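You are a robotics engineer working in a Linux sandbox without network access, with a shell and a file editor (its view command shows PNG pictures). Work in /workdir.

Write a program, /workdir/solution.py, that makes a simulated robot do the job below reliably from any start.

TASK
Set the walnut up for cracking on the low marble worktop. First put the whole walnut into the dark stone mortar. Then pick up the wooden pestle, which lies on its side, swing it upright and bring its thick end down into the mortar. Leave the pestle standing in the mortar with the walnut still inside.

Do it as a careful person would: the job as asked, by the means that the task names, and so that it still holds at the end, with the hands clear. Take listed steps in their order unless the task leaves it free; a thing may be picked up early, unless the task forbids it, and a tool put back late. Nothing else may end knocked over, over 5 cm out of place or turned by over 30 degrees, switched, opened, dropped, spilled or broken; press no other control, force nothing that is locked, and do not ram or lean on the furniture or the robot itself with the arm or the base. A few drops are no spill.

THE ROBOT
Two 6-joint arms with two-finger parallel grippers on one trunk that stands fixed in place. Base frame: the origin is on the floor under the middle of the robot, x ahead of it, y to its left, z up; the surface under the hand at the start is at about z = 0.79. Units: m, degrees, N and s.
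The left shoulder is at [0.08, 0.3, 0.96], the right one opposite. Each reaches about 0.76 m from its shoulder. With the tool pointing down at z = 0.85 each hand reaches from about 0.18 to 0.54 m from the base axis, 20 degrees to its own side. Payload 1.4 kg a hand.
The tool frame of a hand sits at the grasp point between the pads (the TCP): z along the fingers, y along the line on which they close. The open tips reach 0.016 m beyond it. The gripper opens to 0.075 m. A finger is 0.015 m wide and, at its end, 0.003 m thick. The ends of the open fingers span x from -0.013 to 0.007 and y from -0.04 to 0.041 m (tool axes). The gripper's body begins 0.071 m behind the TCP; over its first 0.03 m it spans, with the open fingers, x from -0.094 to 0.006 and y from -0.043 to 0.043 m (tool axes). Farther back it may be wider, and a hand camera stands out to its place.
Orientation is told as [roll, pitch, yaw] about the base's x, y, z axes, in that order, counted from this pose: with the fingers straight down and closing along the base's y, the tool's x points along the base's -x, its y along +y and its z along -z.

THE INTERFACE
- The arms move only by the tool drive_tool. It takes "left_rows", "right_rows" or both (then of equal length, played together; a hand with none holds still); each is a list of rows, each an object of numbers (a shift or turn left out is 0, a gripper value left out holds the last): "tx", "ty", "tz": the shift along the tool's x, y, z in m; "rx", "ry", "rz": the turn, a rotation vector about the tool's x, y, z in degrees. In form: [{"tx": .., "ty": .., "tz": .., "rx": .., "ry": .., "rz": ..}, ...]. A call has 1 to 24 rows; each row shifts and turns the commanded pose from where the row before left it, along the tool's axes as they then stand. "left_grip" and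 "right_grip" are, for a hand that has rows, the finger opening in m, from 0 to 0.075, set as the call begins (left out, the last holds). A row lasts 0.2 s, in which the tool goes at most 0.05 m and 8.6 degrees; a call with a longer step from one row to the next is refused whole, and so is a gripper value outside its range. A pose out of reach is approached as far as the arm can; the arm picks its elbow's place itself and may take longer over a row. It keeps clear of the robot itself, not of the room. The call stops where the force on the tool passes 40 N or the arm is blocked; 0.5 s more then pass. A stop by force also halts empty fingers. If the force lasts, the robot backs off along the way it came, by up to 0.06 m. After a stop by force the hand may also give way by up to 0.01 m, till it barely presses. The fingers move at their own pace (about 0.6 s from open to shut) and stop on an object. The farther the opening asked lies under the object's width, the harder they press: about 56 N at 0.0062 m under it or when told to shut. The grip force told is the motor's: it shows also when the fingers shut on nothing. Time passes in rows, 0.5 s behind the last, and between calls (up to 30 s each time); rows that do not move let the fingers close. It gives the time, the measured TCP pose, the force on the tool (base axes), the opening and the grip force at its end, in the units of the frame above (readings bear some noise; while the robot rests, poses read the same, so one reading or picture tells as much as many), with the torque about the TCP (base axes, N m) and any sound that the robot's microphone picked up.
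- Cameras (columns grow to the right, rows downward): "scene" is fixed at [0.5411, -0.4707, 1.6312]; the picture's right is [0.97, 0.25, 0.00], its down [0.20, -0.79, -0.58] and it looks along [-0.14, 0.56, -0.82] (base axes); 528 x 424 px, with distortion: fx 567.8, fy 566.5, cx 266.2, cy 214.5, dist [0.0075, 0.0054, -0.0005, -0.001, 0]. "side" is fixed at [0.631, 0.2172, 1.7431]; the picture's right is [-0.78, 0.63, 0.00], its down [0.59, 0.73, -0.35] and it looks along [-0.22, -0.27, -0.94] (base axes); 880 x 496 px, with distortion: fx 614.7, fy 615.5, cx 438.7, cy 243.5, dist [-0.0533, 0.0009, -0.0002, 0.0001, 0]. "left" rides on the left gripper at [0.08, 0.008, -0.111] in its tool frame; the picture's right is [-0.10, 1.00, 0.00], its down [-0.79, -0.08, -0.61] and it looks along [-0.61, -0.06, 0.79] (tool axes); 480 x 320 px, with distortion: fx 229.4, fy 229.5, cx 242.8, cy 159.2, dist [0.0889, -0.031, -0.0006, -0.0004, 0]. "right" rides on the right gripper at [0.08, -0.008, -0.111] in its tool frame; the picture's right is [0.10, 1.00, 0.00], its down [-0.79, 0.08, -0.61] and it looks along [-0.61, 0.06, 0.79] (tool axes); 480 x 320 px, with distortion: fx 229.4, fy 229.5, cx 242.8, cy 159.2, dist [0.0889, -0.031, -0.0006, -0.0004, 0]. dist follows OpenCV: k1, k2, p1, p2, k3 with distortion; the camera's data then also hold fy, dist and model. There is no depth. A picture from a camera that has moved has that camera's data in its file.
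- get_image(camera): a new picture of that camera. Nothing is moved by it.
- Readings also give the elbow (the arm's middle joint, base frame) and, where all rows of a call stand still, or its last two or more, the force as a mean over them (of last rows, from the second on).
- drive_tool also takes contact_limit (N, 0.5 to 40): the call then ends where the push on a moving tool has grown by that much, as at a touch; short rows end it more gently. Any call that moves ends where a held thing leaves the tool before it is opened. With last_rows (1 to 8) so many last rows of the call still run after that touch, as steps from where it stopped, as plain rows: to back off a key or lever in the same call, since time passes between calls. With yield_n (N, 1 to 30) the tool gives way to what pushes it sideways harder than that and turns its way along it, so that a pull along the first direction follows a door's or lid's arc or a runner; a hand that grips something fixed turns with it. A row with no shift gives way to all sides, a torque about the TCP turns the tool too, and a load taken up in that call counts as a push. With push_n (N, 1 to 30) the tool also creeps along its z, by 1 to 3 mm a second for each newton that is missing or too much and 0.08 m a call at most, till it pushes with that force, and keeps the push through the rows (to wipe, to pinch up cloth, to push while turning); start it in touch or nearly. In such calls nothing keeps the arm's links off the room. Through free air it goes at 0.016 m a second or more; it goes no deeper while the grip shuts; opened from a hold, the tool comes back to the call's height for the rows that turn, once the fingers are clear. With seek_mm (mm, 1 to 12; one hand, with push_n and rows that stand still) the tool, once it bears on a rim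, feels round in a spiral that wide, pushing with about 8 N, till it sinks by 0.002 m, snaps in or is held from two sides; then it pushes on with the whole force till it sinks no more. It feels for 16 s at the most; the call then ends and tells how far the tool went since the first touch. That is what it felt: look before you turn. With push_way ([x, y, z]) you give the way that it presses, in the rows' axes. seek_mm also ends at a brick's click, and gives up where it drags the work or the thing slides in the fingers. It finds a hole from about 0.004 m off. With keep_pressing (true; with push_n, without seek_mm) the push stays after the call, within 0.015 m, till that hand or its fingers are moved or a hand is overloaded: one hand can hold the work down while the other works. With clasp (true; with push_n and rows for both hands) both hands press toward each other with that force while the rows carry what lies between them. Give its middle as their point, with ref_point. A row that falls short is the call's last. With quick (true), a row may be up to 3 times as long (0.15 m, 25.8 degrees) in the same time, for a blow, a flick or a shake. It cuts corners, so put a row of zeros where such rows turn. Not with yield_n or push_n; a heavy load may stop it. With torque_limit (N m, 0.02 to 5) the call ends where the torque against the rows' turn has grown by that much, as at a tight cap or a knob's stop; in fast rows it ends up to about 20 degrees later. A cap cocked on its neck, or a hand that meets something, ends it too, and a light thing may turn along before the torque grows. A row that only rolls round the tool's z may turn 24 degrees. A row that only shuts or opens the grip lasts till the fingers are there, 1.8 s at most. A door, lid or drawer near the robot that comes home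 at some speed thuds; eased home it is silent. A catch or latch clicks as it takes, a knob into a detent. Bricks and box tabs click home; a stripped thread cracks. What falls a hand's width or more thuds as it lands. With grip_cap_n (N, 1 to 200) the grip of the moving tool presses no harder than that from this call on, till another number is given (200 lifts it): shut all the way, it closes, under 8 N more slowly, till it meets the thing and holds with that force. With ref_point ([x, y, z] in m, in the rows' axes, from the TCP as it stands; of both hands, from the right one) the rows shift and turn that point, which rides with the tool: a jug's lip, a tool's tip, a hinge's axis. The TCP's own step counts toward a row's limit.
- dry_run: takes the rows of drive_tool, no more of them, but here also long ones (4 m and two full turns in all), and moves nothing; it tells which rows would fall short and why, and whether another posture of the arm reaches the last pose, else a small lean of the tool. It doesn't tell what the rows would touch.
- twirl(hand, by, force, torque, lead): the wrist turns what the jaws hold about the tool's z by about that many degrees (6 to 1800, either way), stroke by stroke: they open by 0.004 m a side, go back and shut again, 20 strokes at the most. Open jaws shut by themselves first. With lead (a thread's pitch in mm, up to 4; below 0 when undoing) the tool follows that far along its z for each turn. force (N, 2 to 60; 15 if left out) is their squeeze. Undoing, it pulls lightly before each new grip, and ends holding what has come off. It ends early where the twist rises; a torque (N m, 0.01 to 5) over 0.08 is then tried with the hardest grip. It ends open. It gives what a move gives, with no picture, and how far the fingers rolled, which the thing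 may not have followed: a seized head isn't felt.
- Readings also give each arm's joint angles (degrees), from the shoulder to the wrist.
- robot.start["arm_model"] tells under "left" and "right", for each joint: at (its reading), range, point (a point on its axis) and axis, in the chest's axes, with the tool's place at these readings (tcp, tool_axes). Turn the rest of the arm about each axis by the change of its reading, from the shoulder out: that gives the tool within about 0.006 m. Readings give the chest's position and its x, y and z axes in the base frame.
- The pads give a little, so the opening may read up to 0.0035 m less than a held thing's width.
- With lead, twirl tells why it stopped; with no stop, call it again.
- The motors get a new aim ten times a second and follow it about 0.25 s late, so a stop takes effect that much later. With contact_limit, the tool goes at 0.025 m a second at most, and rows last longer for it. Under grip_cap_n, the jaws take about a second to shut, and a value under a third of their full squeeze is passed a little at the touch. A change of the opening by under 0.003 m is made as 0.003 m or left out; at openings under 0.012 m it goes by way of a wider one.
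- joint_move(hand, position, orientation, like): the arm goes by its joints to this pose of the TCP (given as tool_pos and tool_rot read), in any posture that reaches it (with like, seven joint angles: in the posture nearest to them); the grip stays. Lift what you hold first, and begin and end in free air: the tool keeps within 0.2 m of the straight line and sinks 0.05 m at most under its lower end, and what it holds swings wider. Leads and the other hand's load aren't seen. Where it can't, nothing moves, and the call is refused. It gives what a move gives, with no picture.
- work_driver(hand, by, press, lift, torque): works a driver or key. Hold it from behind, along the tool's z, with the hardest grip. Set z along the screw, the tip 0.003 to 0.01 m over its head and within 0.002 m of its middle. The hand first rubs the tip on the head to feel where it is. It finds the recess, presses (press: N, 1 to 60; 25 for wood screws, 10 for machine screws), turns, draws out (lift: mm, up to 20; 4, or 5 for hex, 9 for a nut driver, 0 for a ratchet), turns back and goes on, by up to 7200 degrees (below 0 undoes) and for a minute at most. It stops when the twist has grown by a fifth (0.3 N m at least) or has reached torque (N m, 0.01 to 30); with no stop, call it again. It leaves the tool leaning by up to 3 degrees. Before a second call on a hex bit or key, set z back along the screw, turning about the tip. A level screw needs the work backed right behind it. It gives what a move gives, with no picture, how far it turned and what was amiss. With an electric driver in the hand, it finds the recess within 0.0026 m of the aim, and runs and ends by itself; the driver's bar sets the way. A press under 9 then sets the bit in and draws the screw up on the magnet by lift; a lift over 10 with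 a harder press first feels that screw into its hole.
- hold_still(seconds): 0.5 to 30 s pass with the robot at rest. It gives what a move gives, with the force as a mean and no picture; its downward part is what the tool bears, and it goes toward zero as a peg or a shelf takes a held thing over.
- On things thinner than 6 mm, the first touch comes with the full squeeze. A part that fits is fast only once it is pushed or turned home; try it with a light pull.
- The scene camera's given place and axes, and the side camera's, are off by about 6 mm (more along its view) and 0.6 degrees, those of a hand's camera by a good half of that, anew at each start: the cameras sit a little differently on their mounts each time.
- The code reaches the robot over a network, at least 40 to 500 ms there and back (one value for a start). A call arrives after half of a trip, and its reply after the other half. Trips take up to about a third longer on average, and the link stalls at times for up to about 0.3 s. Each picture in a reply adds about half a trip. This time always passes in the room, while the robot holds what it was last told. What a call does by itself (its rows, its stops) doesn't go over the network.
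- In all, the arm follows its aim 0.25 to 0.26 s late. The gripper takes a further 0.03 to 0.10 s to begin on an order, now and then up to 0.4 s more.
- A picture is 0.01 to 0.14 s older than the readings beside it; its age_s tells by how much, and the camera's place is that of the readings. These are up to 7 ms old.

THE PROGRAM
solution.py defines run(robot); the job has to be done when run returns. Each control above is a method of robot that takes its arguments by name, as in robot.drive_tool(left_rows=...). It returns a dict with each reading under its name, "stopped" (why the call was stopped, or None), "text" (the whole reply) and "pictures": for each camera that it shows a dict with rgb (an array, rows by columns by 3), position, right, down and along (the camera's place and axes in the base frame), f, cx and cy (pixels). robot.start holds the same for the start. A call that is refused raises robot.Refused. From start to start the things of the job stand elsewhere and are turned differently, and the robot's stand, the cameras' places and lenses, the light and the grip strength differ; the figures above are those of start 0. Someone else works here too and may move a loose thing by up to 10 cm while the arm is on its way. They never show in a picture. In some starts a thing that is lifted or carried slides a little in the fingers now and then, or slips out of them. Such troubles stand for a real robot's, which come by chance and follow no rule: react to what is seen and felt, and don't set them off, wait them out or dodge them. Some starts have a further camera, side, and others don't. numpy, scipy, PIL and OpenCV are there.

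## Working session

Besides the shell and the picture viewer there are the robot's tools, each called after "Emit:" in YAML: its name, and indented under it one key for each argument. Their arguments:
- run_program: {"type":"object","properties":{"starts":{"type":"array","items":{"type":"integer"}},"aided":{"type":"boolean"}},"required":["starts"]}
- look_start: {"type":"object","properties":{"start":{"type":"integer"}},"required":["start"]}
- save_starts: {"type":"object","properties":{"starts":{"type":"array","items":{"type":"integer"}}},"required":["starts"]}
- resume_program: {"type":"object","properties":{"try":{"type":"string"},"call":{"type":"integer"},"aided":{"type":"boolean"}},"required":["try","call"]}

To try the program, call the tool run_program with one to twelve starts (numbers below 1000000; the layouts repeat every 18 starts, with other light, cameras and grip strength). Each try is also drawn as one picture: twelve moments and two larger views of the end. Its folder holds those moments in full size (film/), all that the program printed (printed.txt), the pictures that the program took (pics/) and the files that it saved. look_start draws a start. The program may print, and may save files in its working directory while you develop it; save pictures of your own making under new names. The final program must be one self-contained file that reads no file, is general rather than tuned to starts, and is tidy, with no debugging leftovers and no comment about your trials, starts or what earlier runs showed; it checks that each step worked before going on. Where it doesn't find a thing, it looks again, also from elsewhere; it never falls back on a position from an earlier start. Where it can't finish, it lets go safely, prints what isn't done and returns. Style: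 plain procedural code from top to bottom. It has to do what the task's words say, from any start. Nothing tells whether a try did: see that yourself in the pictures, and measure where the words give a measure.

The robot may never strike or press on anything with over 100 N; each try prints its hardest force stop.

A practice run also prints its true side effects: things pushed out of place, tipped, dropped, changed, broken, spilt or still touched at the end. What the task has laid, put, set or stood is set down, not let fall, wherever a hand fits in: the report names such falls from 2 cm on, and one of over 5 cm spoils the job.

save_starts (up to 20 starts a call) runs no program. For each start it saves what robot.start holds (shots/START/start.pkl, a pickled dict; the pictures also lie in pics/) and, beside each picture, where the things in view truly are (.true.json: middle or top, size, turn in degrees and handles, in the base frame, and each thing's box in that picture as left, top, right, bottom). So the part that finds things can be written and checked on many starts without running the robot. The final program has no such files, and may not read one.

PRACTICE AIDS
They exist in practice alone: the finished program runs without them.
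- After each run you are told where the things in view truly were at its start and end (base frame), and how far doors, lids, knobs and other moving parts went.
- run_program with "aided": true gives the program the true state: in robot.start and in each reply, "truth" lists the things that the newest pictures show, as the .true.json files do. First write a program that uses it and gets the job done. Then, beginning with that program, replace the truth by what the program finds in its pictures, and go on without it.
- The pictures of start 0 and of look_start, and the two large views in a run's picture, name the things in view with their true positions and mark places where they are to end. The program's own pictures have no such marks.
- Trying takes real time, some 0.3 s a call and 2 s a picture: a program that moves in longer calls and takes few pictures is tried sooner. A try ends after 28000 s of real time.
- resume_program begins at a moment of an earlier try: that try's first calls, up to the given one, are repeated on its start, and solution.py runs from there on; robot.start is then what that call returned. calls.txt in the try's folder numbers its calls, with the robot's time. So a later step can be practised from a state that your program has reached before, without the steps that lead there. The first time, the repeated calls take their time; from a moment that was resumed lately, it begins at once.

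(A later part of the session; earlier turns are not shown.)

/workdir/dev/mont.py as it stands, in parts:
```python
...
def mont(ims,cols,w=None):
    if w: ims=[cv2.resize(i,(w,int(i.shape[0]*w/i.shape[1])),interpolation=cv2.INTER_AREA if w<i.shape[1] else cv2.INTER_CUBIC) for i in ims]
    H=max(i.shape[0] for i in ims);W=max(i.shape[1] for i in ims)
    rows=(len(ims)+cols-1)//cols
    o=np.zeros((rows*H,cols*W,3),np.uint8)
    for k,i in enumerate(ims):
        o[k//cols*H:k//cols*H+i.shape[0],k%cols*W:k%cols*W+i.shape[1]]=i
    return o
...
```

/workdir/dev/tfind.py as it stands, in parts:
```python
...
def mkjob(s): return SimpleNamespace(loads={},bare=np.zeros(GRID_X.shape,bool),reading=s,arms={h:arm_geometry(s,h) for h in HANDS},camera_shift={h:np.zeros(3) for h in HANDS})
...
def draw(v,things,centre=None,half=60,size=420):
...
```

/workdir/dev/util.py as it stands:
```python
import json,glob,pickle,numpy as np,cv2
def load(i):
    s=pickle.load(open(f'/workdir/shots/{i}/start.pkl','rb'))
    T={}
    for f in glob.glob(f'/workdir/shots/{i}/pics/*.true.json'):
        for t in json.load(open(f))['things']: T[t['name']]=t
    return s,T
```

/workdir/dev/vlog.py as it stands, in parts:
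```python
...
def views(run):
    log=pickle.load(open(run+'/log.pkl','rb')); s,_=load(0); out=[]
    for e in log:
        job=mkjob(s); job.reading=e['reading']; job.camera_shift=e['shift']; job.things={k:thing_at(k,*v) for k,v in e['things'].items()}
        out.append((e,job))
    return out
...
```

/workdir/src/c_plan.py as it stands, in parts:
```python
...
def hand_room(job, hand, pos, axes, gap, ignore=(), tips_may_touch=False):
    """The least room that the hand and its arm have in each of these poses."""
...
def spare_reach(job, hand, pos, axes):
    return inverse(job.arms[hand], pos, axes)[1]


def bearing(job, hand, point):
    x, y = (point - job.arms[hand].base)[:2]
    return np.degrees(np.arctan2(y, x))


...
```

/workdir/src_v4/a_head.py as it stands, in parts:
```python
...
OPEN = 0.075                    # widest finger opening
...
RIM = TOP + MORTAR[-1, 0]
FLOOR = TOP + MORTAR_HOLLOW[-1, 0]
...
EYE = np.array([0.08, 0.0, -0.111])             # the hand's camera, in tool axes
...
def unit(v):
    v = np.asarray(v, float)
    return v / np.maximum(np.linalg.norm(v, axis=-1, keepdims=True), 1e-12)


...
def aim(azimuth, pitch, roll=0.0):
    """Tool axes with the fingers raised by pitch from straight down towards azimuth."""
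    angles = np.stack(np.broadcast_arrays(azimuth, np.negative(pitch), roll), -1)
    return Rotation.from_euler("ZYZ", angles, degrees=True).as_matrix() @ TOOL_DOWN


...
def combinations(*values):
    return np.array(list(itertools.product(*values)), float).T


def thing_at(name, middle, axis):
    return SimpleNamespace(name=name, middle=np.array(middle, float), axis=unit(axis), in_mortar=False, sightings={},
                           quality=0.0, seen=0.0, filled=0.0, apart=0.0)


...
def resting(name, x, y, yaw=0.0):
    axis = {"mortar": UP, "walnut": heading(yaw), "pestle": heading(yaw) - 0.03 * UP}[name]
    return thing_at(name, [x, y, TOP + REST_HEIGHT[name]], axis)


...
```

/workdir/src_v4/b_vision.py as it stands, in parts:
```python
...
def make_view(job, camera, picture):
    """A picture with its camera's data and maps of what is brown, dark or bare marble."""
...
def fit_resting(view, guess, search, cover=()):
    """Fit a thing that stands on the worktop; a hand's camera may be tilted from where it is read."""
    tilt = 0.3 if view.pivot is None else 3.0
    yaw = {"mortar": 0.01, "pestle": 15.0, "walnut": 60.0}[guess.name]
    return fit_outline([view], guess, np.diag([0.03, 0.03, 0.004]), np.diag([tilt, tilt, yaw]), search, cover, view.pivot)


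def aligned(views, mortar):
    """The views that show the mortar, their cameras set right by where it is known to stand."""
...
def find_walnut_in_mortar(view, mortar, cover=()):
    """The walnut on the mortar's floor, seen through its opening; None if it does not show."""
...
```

```bash
cd /workdir; cut -c1-200 runs/017_start674104/trace.txt | head -130
```

```text
TRUE survey #0
scene #0 mortar [0.7513 0.0313 0.8476] [ 0. -0.  1.] q 1.00 seen 1.00 fill 0.87 apart 1.00 strain 0.7 
located False #0 mortar [0.7513 0.0313 0.848 ] [0. 0. 1.] q 0.00 
scene #0 pestle [0.5991 0.2044 0.8058] [ 1.    0.   -0.03] q 0.96 seen 1.00 fill 0.88 apart 0.71 strain 1.2 
located False #0 pestle [0.5991 0.2044 0.8065] [ 1.    0.   -0.03] q 0.00 
scene #0 walnut [ 0.4583 -0.125   0.806 ] [-0.59  0.81 -0.  ] q 1.00 seen 1.00 fill 0.83 apart 1.00 strain 0.6 
located False #0 walnut [ 0.4583 -0.125   0.8055] [-0.59  0.81  0.  ] q 0.00 
  travel 4 -0.018 [0.044 0.091]
    c2 t7 l n20  -> [0.4009, -0.0632, 0.9496] [0.1, -20.8, -46.9] gap 0.0750 F[3.3, -2.9, 3.4] 
close #1 walnut [ 0.4551 -0.1282  0.8096] [-0.33  0.94 -0.03] q 0.91 seen 1.00 fill 0.87 apart 1.00 strain 0.8 
    c4 t9 l n4 {'left_grip': 0.065, 'grip_cap_n': 200} -> [0.4009, -0.0628, 0.9487] [0.1, -20.6, -46.9] gap 0.0650 F[0.5, -0.2, 1.1] 
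  travel 1 -0.009 [0.1   0.035]
    c5 t11 l n5  -> [0.4465, -0.1144, 0.864] [-0.2, -29.7, -62.0] gap 0.0650 F[2.4, -3.0, 1.0] 
still? scene 0.000 #2 mortar [0.7514 0.031  0.8473] [ 0. -0.  1.] q 1.00 seen 1.00 fill 0.87 apart 1.00 strain 0.1 
follow #3 walnut [ 0.456  -0.1292  0.8099] [-0.48  0.87 -0.02] q 0.90 seen 1.00 fill 0.89 apart 1.00 strain 0.2 
    c8 t14 l n4  -> [0.4498, -0.12, 0.8316] [-0.2, -29.3, -62.2] gap 0.0650 F[-9.5, 10.1, -0.6] 
follow #4 walnut [ 0.4567 -0.1297  0.8097] [-0.64  0.76 -0.02] q 0.94 seen 1.00 fill 0.88 apart 1.00 strain 0.2 
    c10 t15 l n3  -> [0.4579, -0.127, 0.8171] [0.5, -30.8, -62.7] gap 0.0650 F[-4.3, 4.2, 1.9] 
follow #5 walnut [ 0.4576 -0.131   0.8084] [-0.82  0.57 -0.02] q 0.93 seen 1.00 fill 0.88 apart 1.00 strain 0.4 
target [ 0.4558 -0.1275  0.8131] [ 0.4579 -0.127   0.8171]
    c12 t19 l n4 {'left_grip': 0.0, 'grip_cap_n': 30} -> [0.4579, -0.1276, 0.8154] [0.1, -30.6, -62.6] gap 0.0282 F[-6.6, 5.2, -0.5] 
    c13 t20 l n5  -> [0.4622, -0.1337, 0.8446] [1.1, -33.4, -63.2] gap 0.0281 F[8.2, -7.8, -0.6] 
held #6 walnut [ 0.4643 -0.1375  0.8369] [ 0.46 -0.89  0.05] q 0.95 seen 0.49 fill 0.92 apart 1.00 strain 0.5 
load [ 0.0011 -0.      0.0075] [-0.861  0.     0.509] -> [ 0.0007 -0.      0.0088] [-0.861  0.     0.509]
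  travel 2 -0.004 [0.026 0.019]
    c15 t24 l n11  -> [0.6783, 0.0613, 0.9707] [-1.0, -57.1, -20.5] gap 0.0281 F[5.6, -2.2, 2.0] 
    c16 t26 l n3  -> [0.6782, 0.0598, 0.9458] [-0.4, -55.0, -20.8] gap 0.0281 F[-2.3, 0.9, 0.4] 
close none #7
scene #8 mortar [0.7513 0.0315 0.8478] [ 0. -0.  1.] q 0.99 seen 0.80 fill 0.89 apart 1.00 strain 0.7 
located False #8 mortar [0.7513 0.0315 0.848 ] [0. 0. 1.] q 0.00 
  travel 1 -0.004 [0.017 0.019]
    c19 t28 l n1  -> [0.6779, 0.0599, 0.9446] [-0.3, -54.8, -20.9] gap 0.0281 F[-9.5, 5.5, -2.2] 
close none #9
scene #10 mortar [0.7512 0.0315 0.8478] [ 0. -0.  1.] q 0.99 seen 0.80 fill 0.90 apart 1.00 strain 0.8 
located False #10 mortar [0.7512 0.0315 0.848 ] [0. 0. 1.] q 0.00 
  travel 1 -0.004 [0.016 0.019]
    c22 t30 l n1  -> [0.6786, 0.0605, 0.9473] [-0.1, -54.9, -20.9] gap 0.0281 F[-6.0, 3.1, -1.6] 
close none #11
scene #12 mortar [0.7512 0.0315 0.8479] [ 0. -0.  1.] q 1.00 seen 0.80 fill 0.90 apart 1.00 strain 0.8 
located False #12 mortar [0.7512 0.0315 0.848 ] [0. 0. 1.] q 0.00 
  travel 1 -0.004 [0.018 0.019]
    c25 t32 l n1  -> [0.6787, 0.0605, 0.9472] [0.3, -54.9, -21.5] gap 0.0281 F[-5.5, 1.7, -0.4] 
close none #13
TROUBLE the walnut does not get into the mortar
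rest [[0.44, 0.14, 0.81], -15.0, (3.08), np.float32(1.0)] [0.4365 0.141  0.8135]
  travel 1 -0.0 [0.018 0.027]
    c27 t38 l n18  -> [0.4349, 0.1426, 0.8365] [0.0, -28.1, -15.4] gap 0.0281 F[-1.7, 1.9, -0.4] 
    c28 t42 l n18 {'push_n': 3, 'push_way': [0.471, 0.0, 0.882]} -> [0.44, 0.14, 0.8107] [-0.2, -29.7, -15.3] gap 0.0280 F[-2.1, 1.6, 6.1] 
laid
    c29 t43 l n4 {'left_grip': 0.036, 'grip_cap_n': 200} -> [0.4395, 0.1404, 0.8057] [-0.1, -29.2, -15.3] gap 0.0360 F[0.6, 0.6, 2.8] 
    c30 t45 l n4 {'left_grip': 0.065, 'grip_cap_n': 200} -> [0.4397, 0.1413, 0.8056] [0.2, -29.3, -15.1] gap 0.0649 F[0.2, 0.4, 3.9] 
    c31 t47 l n7  -> [0.4183, 0.1463, 0.8559] [0.3, -27.9, -15.3] gap 0.0650 F[0.6, 0.7, -2.3] 
  travel 1 -0.009 [0.038 0.059]
    c32 t50 l n9  -> [0.4064, 0.2984, 0.9448] [0.7, -10.4, -0.3] gap 0.0650 F[-1.5, -1.0, -3.7] 
TRUE survey #14
scene #14 mortar [0.7513 0.0313 0.8476] [ 0. -0.  1.] q 1.00 seen 1.00 fill 0.88 apart 1.00 strain 0.7 
located False #14 mortar [0.7513 0.0313 0.848 ] [0. 0. 1.] q 0.00 
scene #14 pestle [0.5989 0.2045 0.8059] [ 1.    0.   -0.03] q 0.96 seen 1.00 fill 0.89 apart 0.71 strain 0.2 
located False #14 pestle [0.5989 0.2045 0.8065] [ 1.    0.   -0.03] q 0.00 
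scene #14 walnut [0.4424 0.1439 0.8055] [ 0.96 -0.26  0.  ] q 1.00 seen 0.51 fill 0.87 apart 1.00 strain 0.3 
located False #14 walnut [0.4424 0.1439 0.8055] [ 0.96 -0.26  0.  ] q 0.00 
  travel 1 -0.035 [0.061 0.13 ]
    c34 t54 l n8  -> [0.4001, 0.164, 0.9622] [-0.1, -5.7, -22.3] gap 0.0650 F[-5.1, 2.9, -1.9] 
close #15 walnut [0.4379 0.1419 0.8085] [-0.94  0.33 -0.02] q 0.89 seen 1.00 fill 0.92 apart 1.00 strain 1.4 
    c36 t56 l n4 {'left_grip': 0.065, 'grip_cap_n': 200} -> [0.4001, 0.1638, 0.9623] [-0.1, -5.7, -22.3] gap 0.0650 F[-4.3, 1.8, -1.8] 
  travel 1 -0.01 [0.129 0.036]
    c37 t58 l n7  -> [0.435, 0.1438, 0.8665] [-0.1, 0.2, -22.9] gap 0.0650 F[-8.1, 4.7, -0.6] 
still? scene 0.000 #16 mortar [0.7514 0.0312 0.8474] [ 0. -0.  1.] q 1.00 seen 1.00 fill 0.86 apart 1.00 strain 0.1 
follow #17 walnut [0.4383 0.1412 0.8111] [-0.98  0.17 -0.02] q 0.94 seen 1.00 fill 0.94 apart 1.00 strain 0.7 
    c40 t61 l n4  -> [0.4421, 0.1383, 0.8422] [-0.2, -0.3, -23.0] gap 0.0650 F[0.7, -0.1, 1.7] 
follow #18 walnut [0.4381 0.1409 0.8125] [-0.99  0.14 -0.03] q 0.97 seen 1.00 fill 0.92 apart 1.00 strain 0.4 
    c42 t63 l n4  -> [0.4365, 0.1405, 0.8181] [0.0, -0.5, -22.4] gap 0.0650 F[-0.2, 0.4, 2.3] 
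follow #19 walnut [0.4382 0.1415 0.8119] [-1.    0.09 -0.03] q 0.98 seen 1.00 fill 0.91 apart 1.00 strain 0.2 
target [0.4372 0.1418 0.8179] [0.4365 0.1405 0.8181]
    c44 t66 l n4 {'left_grip': 0.0, 'grip_cap_n': 30} -> [0.4354, 0.1406, 0.8172] [0.0, -0.3, -22.3] gap 0.0277 F[-0.9, 1.2, 2.0] 
    c45 t68 l n5  -> [0.4447, 0.1362, 0.8507] [0.0, -5.2, -22.3] gap 0.0277 F[2.5, -0.7, -2.0] 
held #20 walnut [0.4473 0.1352 0.8455] [ 0.92 -0.38  0.09] q 0.98 seen 0.44 fill 0.94 apart 1.00 strain 0.1 
load [-0.0022  0.      0.0053] [-1.     0.     0.005] -> [-0.0024  0.0001  0.0054] [-1.     0.     0.005]
  travel 4 -0.004 [0.037 0.022]
    c47 t72 l n13  -> [0.6797, 0.0607, 0.9662] [-0.2, -56.2, -21.1] gap 0.0277 F[-14.3, 5.5, -1.7] 
    c48 t73 l n2  -> [0.6792, 0.0582, 0.9509] [0.0, -55.5, -21.4] gap 0.0277 F[-10.6, 3.6, -0.2] 
close #21 mortar [0.7523 0.0229 0.8475] [0.01 0.02 1.  ] q 0.52 seen 0.60 fill 1.00 apart 0.61 strain 0.6 
held #22 walnut [0.6853 0.056  0.9487] [ 0.53 -0.21  0.82] q 0.82 seen 0.44 fill 0.92 apart 0.23 strain 0.4 
load [-0.0024  0.0001  0.0054] [-1.     0.     0.005] -> [-0.0019  0.0002  0.0066] [-1.    -0.     0.005]
release 0.9068564197979868 [0.913, 75.0, 0.0, 0.008, 15.0] [0.7459 0.0253 0.9124]
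  travel 2 -0.004 [0.025 0.03 ]
    c51 t77 l n9  -> [0.7206, 0.0354, 0.943] [0.3, -74.8, -21.8] gap 0.0277 F[-6.5, 3.0, 0.0] 
still? left 0.007 #24 mortar [0.7466 0.0276 0.8473] [0.01 0.01 1.  ] q 0.46 seen 0.36 fill 1.00 apart 0.49 strain 0.2 
still? scene 0.000 #24 mortar [0.7513 0.0313 0.8477] [ 0. -0.  1.] q 1.00 seen 0.73 fill 0.91 apart 1.00 strain 0.1 
    c54 t79 l n3  -> [0.7308, 0.031, 0.9308] [0.2, -74.9, -21.9] gap 0.0277 F[-8.1, 3.5, 0.2] 
    c55 t80 l n2  -> [0.7406, 0.0274, 0.9209] [0.2, -75.0, -21.9] gap 0.0277 F[-10.4, 4.0, -0.1] 
    c56 t81 l n2  -> [0.7458, 0.0254, 0.913] [-0.2, -74.9, -21.7] gap 0.0277 F[-9.7, 4.3, 0.2] 
at release
    c57 t83 l n4 {'left_grip': 0.038, 'grip_cap_n': 200} -> [0.7464, 0.025, 0.9141] [-0.5, -75.4, -21.7] gap 0.0377 F[-3.4, 1.1, 0.7] 
    c58 t85 l n6  -> [0.7232, 0.0343, 0.9445] [-0.2, -73.7, -21.9] gap 0.0377 F[9.1, -3.6, -1.7] 
  travel 3 -0.008 [0.034 0.069]
    c59 t89 l n16  -> [0.4053, 0.3018, 0.9445] [0.4, -10.5, -0.2] gap 0.0377 F[7.4, -0.1, 1.7] 
TRUE survey #25
scene #25 mortar [0.7513 0.0314 0.8477] [ 0. -0.  1.] q 1.00 seen 1.00 fill 0.87 apart 1.00 strain 0.7 
located False #25 mortar [0.7513 0.0314 0.848 ] [0. 0. 1.] q 0.00 
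scene #25 pestle [0.5991 0.2045 0.8059] [ 1.    0.   -0.03] q 0.96 seen 1.00 fill 0.89 apart 0.71 strain 1.2 
located False #25 pestle [0.5991 0.2045 0.8065] [ 1.    0.   -0.03] q 0.00 
  travel 1 -0.052 [0.078 0.146]
    c62 t94 r n10  -> [0.4544, -0.167, 0.9562] [0.1, -5.5, 18.4] gap 0.0750 F[-8.6, -3.1, -3.0] 
from hand none #27
  travel 1 -0.107 [0.15  0.133]
    c65 t98 r n10  -> [0.4082, -0.3004, 0.9342] [-0.8, -9.0, 0.7] gap 0.0750 F[6.3, 1.2, 1.6] 
  travel 1 -0.042 [0.068 0.121]
    c66 t100 l n10  -> [0.4526, 0.1635, 0.9576] [0.0, -5.5, -18.8] gap 0.0377 F[-11.1, 4.9, -4.3] 
from hand none #29
  travel 1 -0.043 [0.127 0.069]
    c69 t105 l n10  -> [0.4067, 0.2991, 0.9363] [0.5, -8.8, -0.8] gap 0.0377 F[5.9, -1.0, 1.5] 
  travel 1 -0.101 [0.127 0.139]
    c70 t108 r n10  -> [0.5544, -0.1843, 0.9548] [-0.2, -25.8, 13.2] gap 0.0750 F[-11.5, -3.4, -4.0] 
from hand none #31
  travel 1 -0.107 [0.147 0.133]
    c73 t112 r n10  -> [0.4129, -0.2995, 0.9341] [-0.6, -9.6, 0.6] gap 0.0750 F[0.5, 1.3, 0.0] 
  travel 1 -0.041 [0.067 0.108]
    c74 t114 l n10  -> [0.558, 0.1801, 0.9547] [0.2, -25.9, -13.6] gap 0.0377 F[7.5, -1.8, 2.8] 
from hand #33 mortar [0.7588 0.0266 0.8436] [0.03 0.01 1.  ] q 0.93 seen 0.55 fill 1.00 apart 0.95 strain 1.6 
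  travel 1 -0.043 [0.116 0.069]
    c77 t119 l n10  -> [0.4087, 0.299, 0.9347] [0.5, -9.5, -0.8] gap 0.0377 F[0.3, -0.8, -0.7] 
  travel 1 -0.101 [0.127 0.141]
    c78 t121 r n9  -> [0.4865, -0.3865, 0.9533] [0.2, -11.0, -11.7] gap 0.0750 F[-10.1, 2.8, -3.3] 
from hand none #35
  travel 1 -0.107 [0.146 0.133]
    c81 t126 r n9  -> [0.4061, -0.307, 0.9388] [-0.2, -9.2, -0.8] gap 0.0750 F[8.6, -1.6, 2.0] 
  travel 1 -0.026 [0.067 0.052]
    c82 t128 l n7  -> [0.4468, 0.3274, 0.9586] [0.1, -5.6, 3.7] gap 0.0377 F[-6.1, -0.7, -3.0] 
from hand #37 mortar [0.7621 0.0404 0.8467] [0.01 0.01 1.  ] q 0.80 seen 0.68 fill 1.00 apart 0.90 strain 0.4 
```

```bash
cd /workdir; cut -c1-190 runs/017_start392414/trace.txt | sed -n 18,75p
```

```text
follow #4 walnut [ 0.4583 -0.0975  0.8105] [0.38 0.93 0.02] q 1.00 seen 1.00 fill 0.91 apart 1.00 strain 0.2 
    c10 t12 r n4  -> [0.4587, -0.0971, 0.8188] [-0.2, -0.1, 58.1] gap 0.0650 F[0.5, 1.1, 1.4] 
follow #5 walnut [ 0.4593 -0.0986  0.8106] [0.39 0.92 0.02] q 0.99 seen 1.00 fill 0.91 apart 1.00 strain 0.1 
target [ 0.4587 -0.0995  0.8166] [ 0.4587 -0.0971  0.8188]
    c12 t15 r n4 {'right_grip': 0.0, 'grip_cap_n': 30} -> [0.4573, -0.0982, 0.8154] [0.1, 0.2, 58.0] gap 0.0281 F[0.6, 0.7, 0.6] 
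    c13 t17 r n5  -> [0.4654, -0.0941, 0.8472] [-1.8, -3.6, 58.0] gap 0.0281 F[0.2, 0.7, -2.3] 
held #6 walnut [ 0.4657 -0.0935  0.8443] [0.53 0.85 0.07] q 1.00 seen 0.44 fill 0.94 apart 1.00 strain 0.5 
load [-0.0007 -0.      0.0048] [-1.    -0.    -0.003] -> [-0.0005  0.0002  0.003 ] [-1.    -0.    -0.003]
  travel 2 -0.004 [0.036 0.028]
    c15 t21 r n16  -> [0.6322, -0.0373, 0.9756] [-0.1, -51.9, 24.8] gap 0.0281 F[-8.4, -4.1, -0.9] 
    c16 t22 r n3  -> [0.6345, -0.0376, 0.955] [0.1, -50.2, 24.5] gap 0.0281 F[-7.4, -3.6, -1.2] 
close none #7
scene #8 mortar [ 0.7005 -0.0083  0.8489] [-0.  0.  1.] q 1.00 seen 0.53 fill 0.99 apart 1.00 strain 1.4 
located False #8 mortar [ 0.7005 -0.0083  0.848 ] [0. 0. 1.] q 0.00 
  travel 1 -0.004 [0.029 0.028]
    c19 t24 r n1  -> [0.6345, -0.0385, 0.9544] [0.2, -50.1, 24.4] gap 0.0281 F[4.4, 3.1, 2.8] 
close none #9
scene #10 mortar [ 0.7005 -0.0083  0.8489] [-0.  0.  1.] q 1.00 seen 0.52 fill 0.99 apart 1.00 strain 1.4 
located False #10 mortar [ 0.7005 -0.0083  0.848 ] [0. 0. 1.] q 0.00 
  travel 1 -0.004 [0.028 0.028]
    c22 t25 r n1  -> [0.6344, -0.0386, 0.9539] [0.2, -50.1, 24.4] gap 0.0281 F[0.2, 0.6, 0.4] 
close none #11
scene #12 mortar [ 0.7005 -0.0083  0.8489] [0. 0. 1.] q 1.00 seen 0.52 fill 0.99 apart 1.00 strain 1.4 
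located False #12 mortar [ 0.7005 -0.0083  0.848 ] [0. 0. 1.] q 0.00 
  travel 1 -0.004 [0.027 0.028]
    c25 t27 r n1  -> [0.6325, -0.0403, 0.9515] [0.0, -49.3, 24.4] gap 0.0281 F[-5.3, -2.4, 0.1] 
close none #13
TROUBLE the walnut does not get into the mortar
rest [[0.44, -0.14, 0.81], 30.0, (3.08), np.float32(1.0)] [ 0.4397 -0.1403  0.8085]
  travel 3 -0.004 [0.026 0.027]
    c27 t30 r n10  -> [0.4432, -0.1382, 0.839] [-0.4, 1.1, 29.5] gap 0.0277 F[1.4, 1.1, 1.2] 
    c28 t34 r n18 {'push_n': 3, 'push_way': [-0.019, 0.007, 1.0]} -> [0.4425, -0.1385, 0.8208] [-0.3, 1.2, 29.5] gap 0.0277 F[0.7, 1.3, 6.7] 
laid
    c29 t36 r n4 {'right_grip': 0.036, 'grip_cap_n': 200} -> [0.443, -0.1384, 0.8165] [-0.4, 0.8, 29.4] gap 0.0356 F[-1.8, -0.2, 1.4] 
    c30 t38 r n4 {'right_grip': 0.065, 'grip_cap_n': 200} -> [0.4412, -0.1391, 0.8116] [-0.3, 1.6, 29.4] gap 0.0647 F[-3.7, -0.6, 0.9] 
    c31 t40 r n7  -> [0.4403, -0.1403, 0.8648] [-0.1, 3.3, 29.4] gap 0.0647 F[4.9, 3.7, -1.7] 
  travel 1 -0.001 [0.029 0.133]
    c32 t42 r n11  -> [0.406, -0.2976, 0.9424] [0.6, -10.5, 1.1] gap 0.0647 F[2.9, 0.5, 0.2] 
TRUE survey #14
scene #14 mortar [ 0.7005 -0.0086  0.8486] [-0.  0.  1.] q 0.92 seen 1.00 fill 0.96 apart 1.00 strain 1.4 
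located False #14 mortar [ 0.7005 -0.0086  0.848 ] [0. 0. 1.] q 0.00 
scene #14 pestle [0.6097 0.1457 0.806 ] [ 1.    0.01 -0.03] q 0.93 seen 1.00 fill 0.72 apart 1.00 strain 0.2 
standing? [0.   0.44] #14 pestle [ 0.6896 -0.0516  0.9081] [-0.22 -0.38  0.9 ] q 0.00 
located False #14 pestle [0.6097 0.1457 0.8065] [ 1.    0.01 -0.03] q 0.00 
  travel 1 -0.028 [0.135 0.066]
    c34 t48 r n18  -> [0.6782, -0.0333, 1.0166] [49.4, 11.3, -75.8] gap 0.0647 F[-14.1, -5.3, -3.6] 
from hand #15 mortar [6.880e-01 4.000e-04 8.494e-01] [ 0.05 -0.06  1.  ] q 0.94 seen 0.69 fill 0.87 apart 0.98 strain 1.6 
scene #16 walnut [ 0.4599 -0.1363  0.8059] [0.85 0.53 0.  ] q 1.00 seen 1.00 fill 0.83 apart 1.00 strain 0.5 
  travel 1 -0.036 [0.074 0.133]
    c37 t53 r n17  -> [0.4102, -0.2932, 0.9338] [1.1, -9.9, 0.7] gap 0.0647 F[1.5, 0.8, -0.1] 
located False #16 walnut [ 0.4599 -0.1363  0.8055] [0.85 0.53 0.  ] q 0.00 
  travel 1 -0.096 [0.126 0.13 ]
    c38 t56 r n8  -> [0.4124, -0.1563, 0.9615] [0.0, -5.4, 22.4] gap 0.0647 F[-0.3, -2.0, 0.7] 
close #17 walnut [ 0.4402 -0.1352  0.8074] [0.85 0.52 0.01] q 0.98 seen 1.00 fill 0.91 apart 1.00 strain 0.7 
    c40 t57 r n4 {'right_grip': 0.065, 'grip_cap_n': 200} -> [0.4125, -0.1562, 0.9615] [0.0, -5.4, 22.4] gap 0.0647 F[-3.1, -2.4, -1.7] 
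  travel 1 -0.01 [0.126 0.036]
    c41 t59 r n6  -> [0.4399, -0.1366, 0.8663] [-0.2, 0.4, 23.2] gap 0.0647 F[-7.3, -4.6, 0.3] 
still? scene 0.000 #18 mortar [ 0.7008 -0.0083  0.8484] [-0.  0.  1.] q 0.99 seen 0.74 fill 0.99 apart 1.00 strain 0.1 
```

```bash
cd /workdir; cat dev/vlog.py; cat dev/tfind.py; python3 dev/vlog.py 017_start392414:7,13 017_start674104:7,21,23,25
```

```text
import sys,pickle; sys.path.insert(0,'dev')
from tfind import *
def views(run):
    log=pickle.load(open(run+'/log.pkl','rb')); s,_=load(0); out=[]
    for e in log:
        job=mkjob(s); job.reading=e['reading']; job.camera_shift=e['shift']; job.things={k:thing_at(k,*v) for k,v in e['things'].items()}
        out.append((e,job))
    return out
if __name__=='__main__':
    ims=[]
    for a in sys.argv[1:]:
        run,ks=a.split(':'); V=views('runs/'+run)
        for k in (eval(ks+',') if ks else range(len(V))):
            e,job=V[k]; v=make_view(job,e['camera'],e['picture']); fits=[thing_at(*f) for f in e.get('fits',[])]
            im=draw(v,fits,None if e['camera'] in HANDS else np.array(job.things['mortar'].middle)+[0,0,.06] if 'mortar' in job.things else None,half=110,size=400)[:400]
            if e['camera'] not in HANDS: im=im[50:317] if im.shape[0]==400 else im[:267]
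            cv2.putText(im,'%s #%d %s'%(run,k,e['camera']),(3,14),0,.45,(0,255,255)); ims.append(im)
    cv2.imwrite('dev/a.png',mont(ims,4))
import sys,time; sys.path.insert(0,'dev')
from util import *; from mont import mont
exec(open('src/a_head.py').read()+open('src/b_vision.py').read())
def mkjob(s): return SimpleNamespace(loads={},bare=np.zeros(GRID_X.shape,bool),reading=s,arms={h:arm_geometry(s,h) for h in HANDS},camera_shift={h:np.zeros(3) for h in HANDS})
NM={'mortar':'stone mortar','walnut':'walnut','pestle':'pestle'}
if __name__=='__main__':
  ids=eval(sys.argv[1]); E={n:[] for n in NM}; Q={n:[] for n in NM}; F={n:[] for n in NM}; t0=time.time()
  for i in ids:
    s,T=load(i); job=mkjob(s)
    if i==0:
        for h in HANDS:
            p,R=tool_pose(job,h); q,sp=inverse(job.arms[h],p,R); print(q.round(1),sp,s[h+'_joint angles'])
            q=np.array([20,30,60,-20,35,70.]); p,R,_,_=forward(job.arms[h],q); print(inverse(job.arms[h],p,R))
    for c in ['scene','side']:
        if c not in s['pictures']: continue
        v=make_view(job,c,s['pictures'][c]); cover=[]
        for n in ['mortar','pestle','walnut']:
            DEBUG_FITS.clear(); f=find_in_view(v,n,cover=cover); tr=np.array(T[NM[n]]['centre'])
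            if n!='walnut' and f: cover=cover+[f]
            for g in DEBUG_FITS:
                if g.quality>0 and np.linalg.norm(g.middle-tr)>0.05: F[n].append((round(g.quality,2),round(g.seen,2),round(float(g.filled),2),round(g.apart,2),round(certainty(g),2),i,c))
            if f is None or np.linalg.norm(f.middle-tr)>0.04 or (n=='pestle' and f.axis[0]<0.99):
                print(i,c,n,'MISS' if f is None else ('BAD',(f.middle-tr).round(3),f.axis.round(2)),[(round(g.quality,2),round(g.seen,2),round(float(g.filled),2),round(g.apart,2)) for g in DEBUG_FITS if g.quality>0 and np.linalg.norm(g.middle-tr)<0.04])
            else: E[n].append(f.middle-tr); Q[n].append((f.quality,f.seen,f.filled,f.apart,certainty(f)))
  for n in NM:
    e=np.array(E[n])*1e3; print(n,len(e),'mean',e.mean(0).round(1),'sd',e.std(0).round(1),'max',np.abs(e).max(0).round(1),'Qmin',np.min(Q[n],0).round(2),'Qmed',np.median(Q[n],0).round(2))
    print('   false',[tuple(map(lambda a:round(float(a),2) if not isinstance(a,(str,int)) else a,x)) for x in sorted(F[n],key=lambda x:-x[4])[:4]])
  print(time.time()-t0)
def draw(v,things,centre=None,half=60,size=420):
    im=(255*(v.rgb[...,::-1]/255)**.55).astype(np.uint8); im[v.free<.5,0]//=2
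    if centre is None: k=size/im.shape[1]; o=np.zeros(2); im=cv2.resize(im,None,fx=k,fy=k,interpolation=cv2.INTER_AREA)
    else:
        m=project(v,centre)[0].astype(int); o=m-half; k=size/2/half
        im=cv2.resize(cv2.copyMakeBorder(im,half,half,half,half,0)[m[1]:m[1]+2*half,m[0]:m[0]+2*half],(size,size),interpolation=cv2.INTER_CUBIC)
    for t,col in zip(things,[(0,0,255),(0,255,0),(255,0,0),(0,255,255),(255,0,255),(255,255,0)]*3):
        for q in outline_points(v,t)[1]: cv2.circle(im,tuple(((q-o+.5)*k-.5).round().astype(int).tolist()),1,col,-1)
    return im
```

View /workdir/dev/a.png

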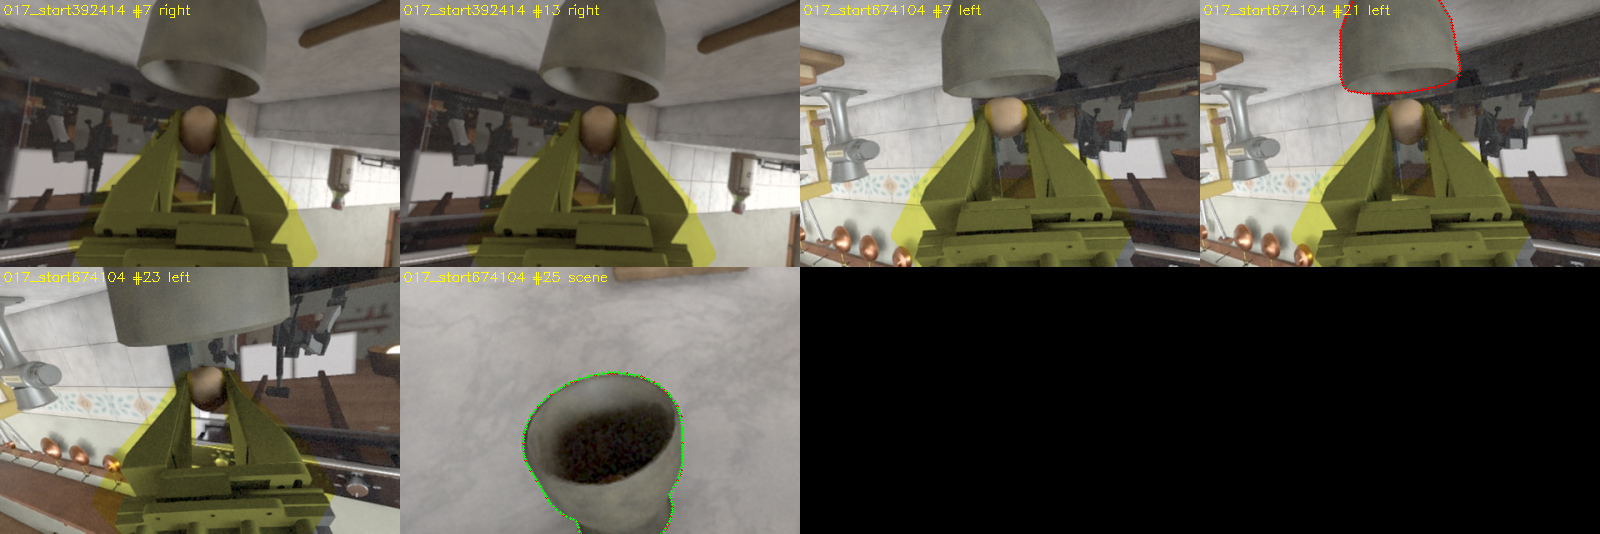

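```bash
cd /workdir; cat > dev/t18.py <<'EOF'
import sys; sys.path.insert(0,'dev')
from vlog import *
ims=[]
for run,k,w,m in (('017_start674104',25,(.757,.036,.834),(.755,.024)),('017_start563404',11,(.767,.012,.835),(.755,.024))):
    e,job=views('runs/'+run)[k]; v=make_view(job,e['camera'],e['picture'])
    mortar=job.things['mortar']; f=fit_resting(v,mortar,.01); mortar.sightings={'scene':f}
    va=aligned([v],mortar)[0]
    wt=thing_at('walnut',np.array(w)+np.r_[mortar.middle[:2]-m,0],[1,0,0])
    c=mortar.middle+[0,0,.04]
    va2=SimpleNamespace(**vars(va)); va2.rgb=np.clip(cv2.GaussianBlur(va.rgb,(0,0),1.2)*3,0,255)
    ims.append(draw(va2,[wt],c,half=50,size=400))
    va2.rgb=np.dstack([va.red,va.brown,va.brown*0])*255; ims.append(draw(va2,[wt],c,half=50,size=400))
    print(run,find_walnut_in_mortar(va,mortar))
e,job=views('runs/017_start563404')[21]; v=make_view(job,e['camera'],e['picture'])
ims.append(draw(v,[thing_at('walnut',[.6528,-.324,.805],[1,0,0])],None,size=600))
cv2.imwrite('dev/a.png',mont(ims[:4],4)); cv2.imwrite('dev/b.png',ims[4])
EOF
python3 dev/t18.py
```

```text
017_start674104 None
017_start563404 None
```

View /workdir/dev/a.png

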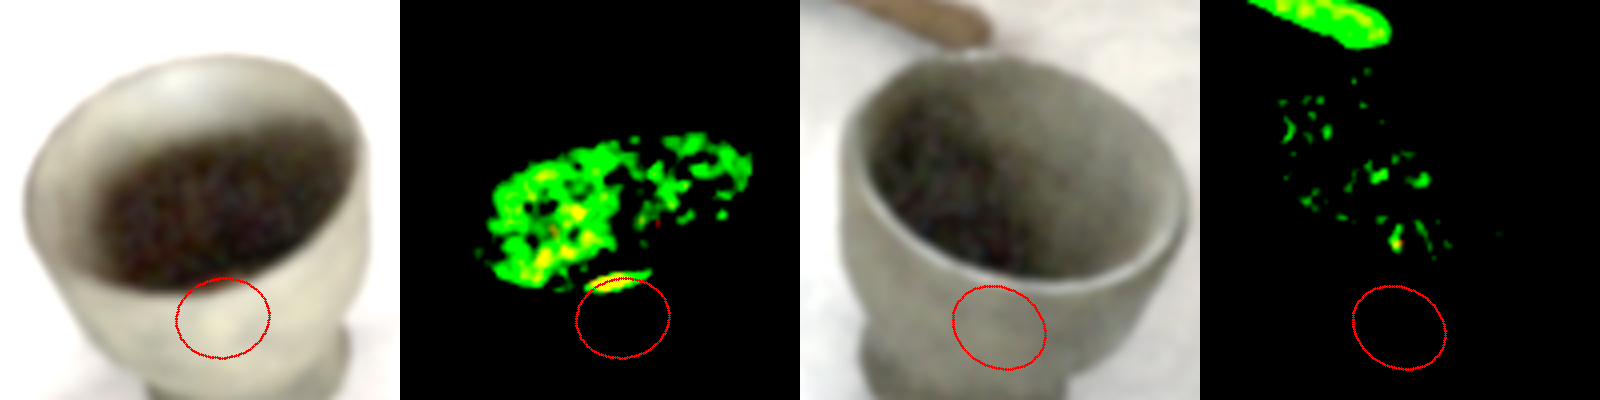

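View /workdir/dev/b.png

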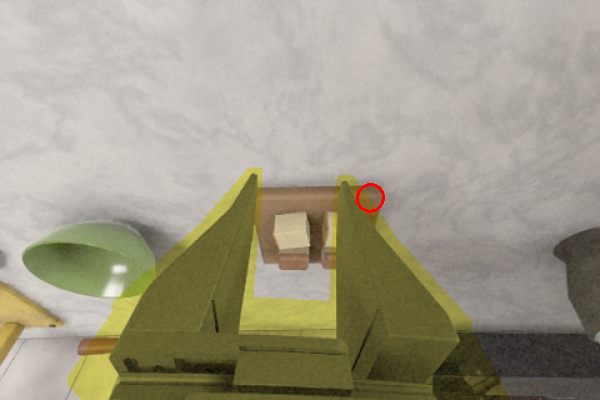

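```bash
cd /workdir; cat > dev/t19.py <<'EOF'
import sys; sys.path.insert(0,'dev')
from tfind import *
exec(open('src/c_plan.py').read())
s,T=load(0); job=mkjob(s)
print(job.arms['left'].ranges)
for x,y in ((.69,0),(.72,0),(.755,.024),(.78,0),(.8,0),(.83,0)):
  job.things={'mortar':resting('mortar',x,y)}; point=np.array([x,y,FLOOR+.015]); hand='left'
  swing,pitch,far,roll,side,up=combinations(range(-45,46,15),range(0,91,5),(.14,.17,.2,.23,.26,.3,.35,.4),(0,60,-60,90,-90,105,-105,115,-115),(0,-.3,.3,-.6,.6,-.8,.8),(-.38,-.55,-.75))
  axes=aim(bearing(job,hand,point)+swing,pitch,roll)
  ray=np.einsum('nij,nj->ni',axes,unit(np.c_[up,side,np.full_like(side,.92)]))
  pos=point-far[:,None]*ray-axes@EYE; off=np.degrees(np.arccos(-ray[:,2]))
  good=(spare_reach(job,hand,pos,axes)>6)&(pos[:,2]>RIM+.03)&(off<50)
  idx=np.nonzero(good)[0]; idx=idx[np.argsort(off[idx])][:3000]
  idx=idx[hand_room(job,hand,pos[idx],axes[idx],OPEN)>.025]
  print(x,y)
  for sel in (idx,idx[np.abs(side[idx])<.7],idx[(np.abs(side[idx])<.5)],idx[roll[idx]==0]):
    for k in sel[:1]: print('    off %.0f swing %d pitch %d far %.2f roll %d side %.2f up %.2f'%(off[k],swing[k],pitch[k],far[k],roll[k],side[k],up[k]),pos[k].round(3))
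EOF
python3 dev/t19.py; python3 - <<'EOF'
import pickle,glob,numpy as np
for f in sorted(glob.glob('/workdir/shots/*/start.pkl'))[:60:3]:
    s=pickle.load(open(f,'rb')); print(f[15:-10],np.round(s['pictures']['scene']['position'],2),np.round(s['pictures']['side']['position'],2) if 'side' in s['pictures'] else None)
EOF
```

```text
[[ -88.  118.]
 [   2.  175.]
 [ -88.   88.]
 [ -88.   88.]
 [-118.  118.]]
0.69 0
    off 15 swing 0 pitch 60 far 0.30 roll -115 side -0.80 up -0.55 [ 0.681 -0.036  1.04 ]
    off 18 swing 0 pitch 55 far 0.30 roll 115 side 0.60 up -0.38 [0.694 0.052 1.029]
    off 23 swing 0 pitch 45 far 0.30 roll -115 side -0.30 up -0.38 [0.645 0.011 1.009]
0.72 0
    off 20 swing 0 pitch 65 far 0.26 roll -115 side -0.80 up -0.55 [ 0.706 -0.039  1.002]
    off 23 swing 0 pitch 60 far 0.26 roll 115 side 0.60 up -0.55 [0.722 0.022 0.99 ]
    off 27 swing 0 pitch 50 far 0.30 roll 115 side 0.30 up -0.38 [0.67  0.034 1.005]
0.755 0.024
    off 23 swing 15 pitch 65 far 0.30 roll 105 side 0.80 up -0.38 [0.742 0.065 1.047]
    off 26 swing -15 pitch 60 far 0.30 roll -105 side -0.60 up -0.38 [0.716 0.025 1.032]
    off 27 swing 0 pitch 50 far 0.30 roll 115 side 0.30 up -0.38 [0.703 0.055 1.005]
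0.78 0
    off 27 swing -15 pitch 70 far 0.35 roll -105 side -0.80 up -0.38 [0.714 0.009 1.089]
    off 28 swing 0 pitch 65 far 0.35 roll 115 side 0.60 up -0.38 [0.728 0.071 1.067]
    off 36 swing 0 pitch 55 far 0.40 roll -105 side -0.30 up -0.38 [0.677 0.08  1.08 ]
0.8 0
    off 31 swing 0 pitch 75 far 0.40 roll -115 side -0.80 up -0.38 [ 0.673 -0.025  1.117]
    off 33 swing 0 pitch 70 far 0.35 roll -115 side -0.60 up -0.38 [ 0.695 -0.006  1.06 ]
    off 36 swing 15 pitch 60 far 0.40 roll -115 side -0.30 up -0.55 [0.692 0.075 1.073]
0.83 0
    off 32 swing 15 pitch 75 far 0.40 roll 105 side 0.80 up -0.38 [0.728 0.039 1.125]
    off 35 swing -15 pitch 70 far 0.35 roll -105 side -0.60 up -0.38 [0.747 0.044 1.065]
    off 40 swing 0 pitch 60 far 0.40 roll -105 side -0.30 up -0.38 [0.706 0.085 1.068]
0 [ 0.54 -0.47  1.63] [0.63 0.22 1.74]
1000 [ 0.49 -0.54  1.61] [0.63 0.22 1.78]
1003 [0.81 0.5  1.56] [0.27 0.14 1.82]
1006 [0.87 0.41 1.53] [ 0.16 -0.07  1.8 ]
1009 [0.17 0.37 1.64] [ 0.66 -0.13  1.81]
1012 [ 0.25 -0.38  1.67] [0.39 0.24 1.77]
1015 [ 0.63 -0.52  1.59] [0.62 0.17 1.77]
1018 [0.72 0.5  1.6 ] [ 0.65 -0.06  1.8 ]
12 [0.74 0.68 1.42] [0.28 0.   1.78]
15 [ 0.67 -0.51  1.58] [0.4  0.16 1.79]
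18 [0.84 0.42 1.54] [ 0.34 -0.13  1.78]
20 [0.78 0.38 1.6 ] [0.24 0.09 1.77]
23 [0.3  0.46 1.63] [ 0.22 -0.14  1.76]
26 [0.21 0.44 1.66] [0.55 0.28 2.13]
29 [0.66 0.67 1.46] [0.27 0.03 1.78]
31 [0.85 0.36 1.63] [ 0.3  -0.04  1.83]
34 [0.76 0.29 1.68] [ 0.25 -0.14  1.82]
5 [ 0.65 -0.41  1.65] [0.25 0.03 1.78]
8 [0.84 0.35 1.6 ] [ 0.23 -0.15  2.14]
```

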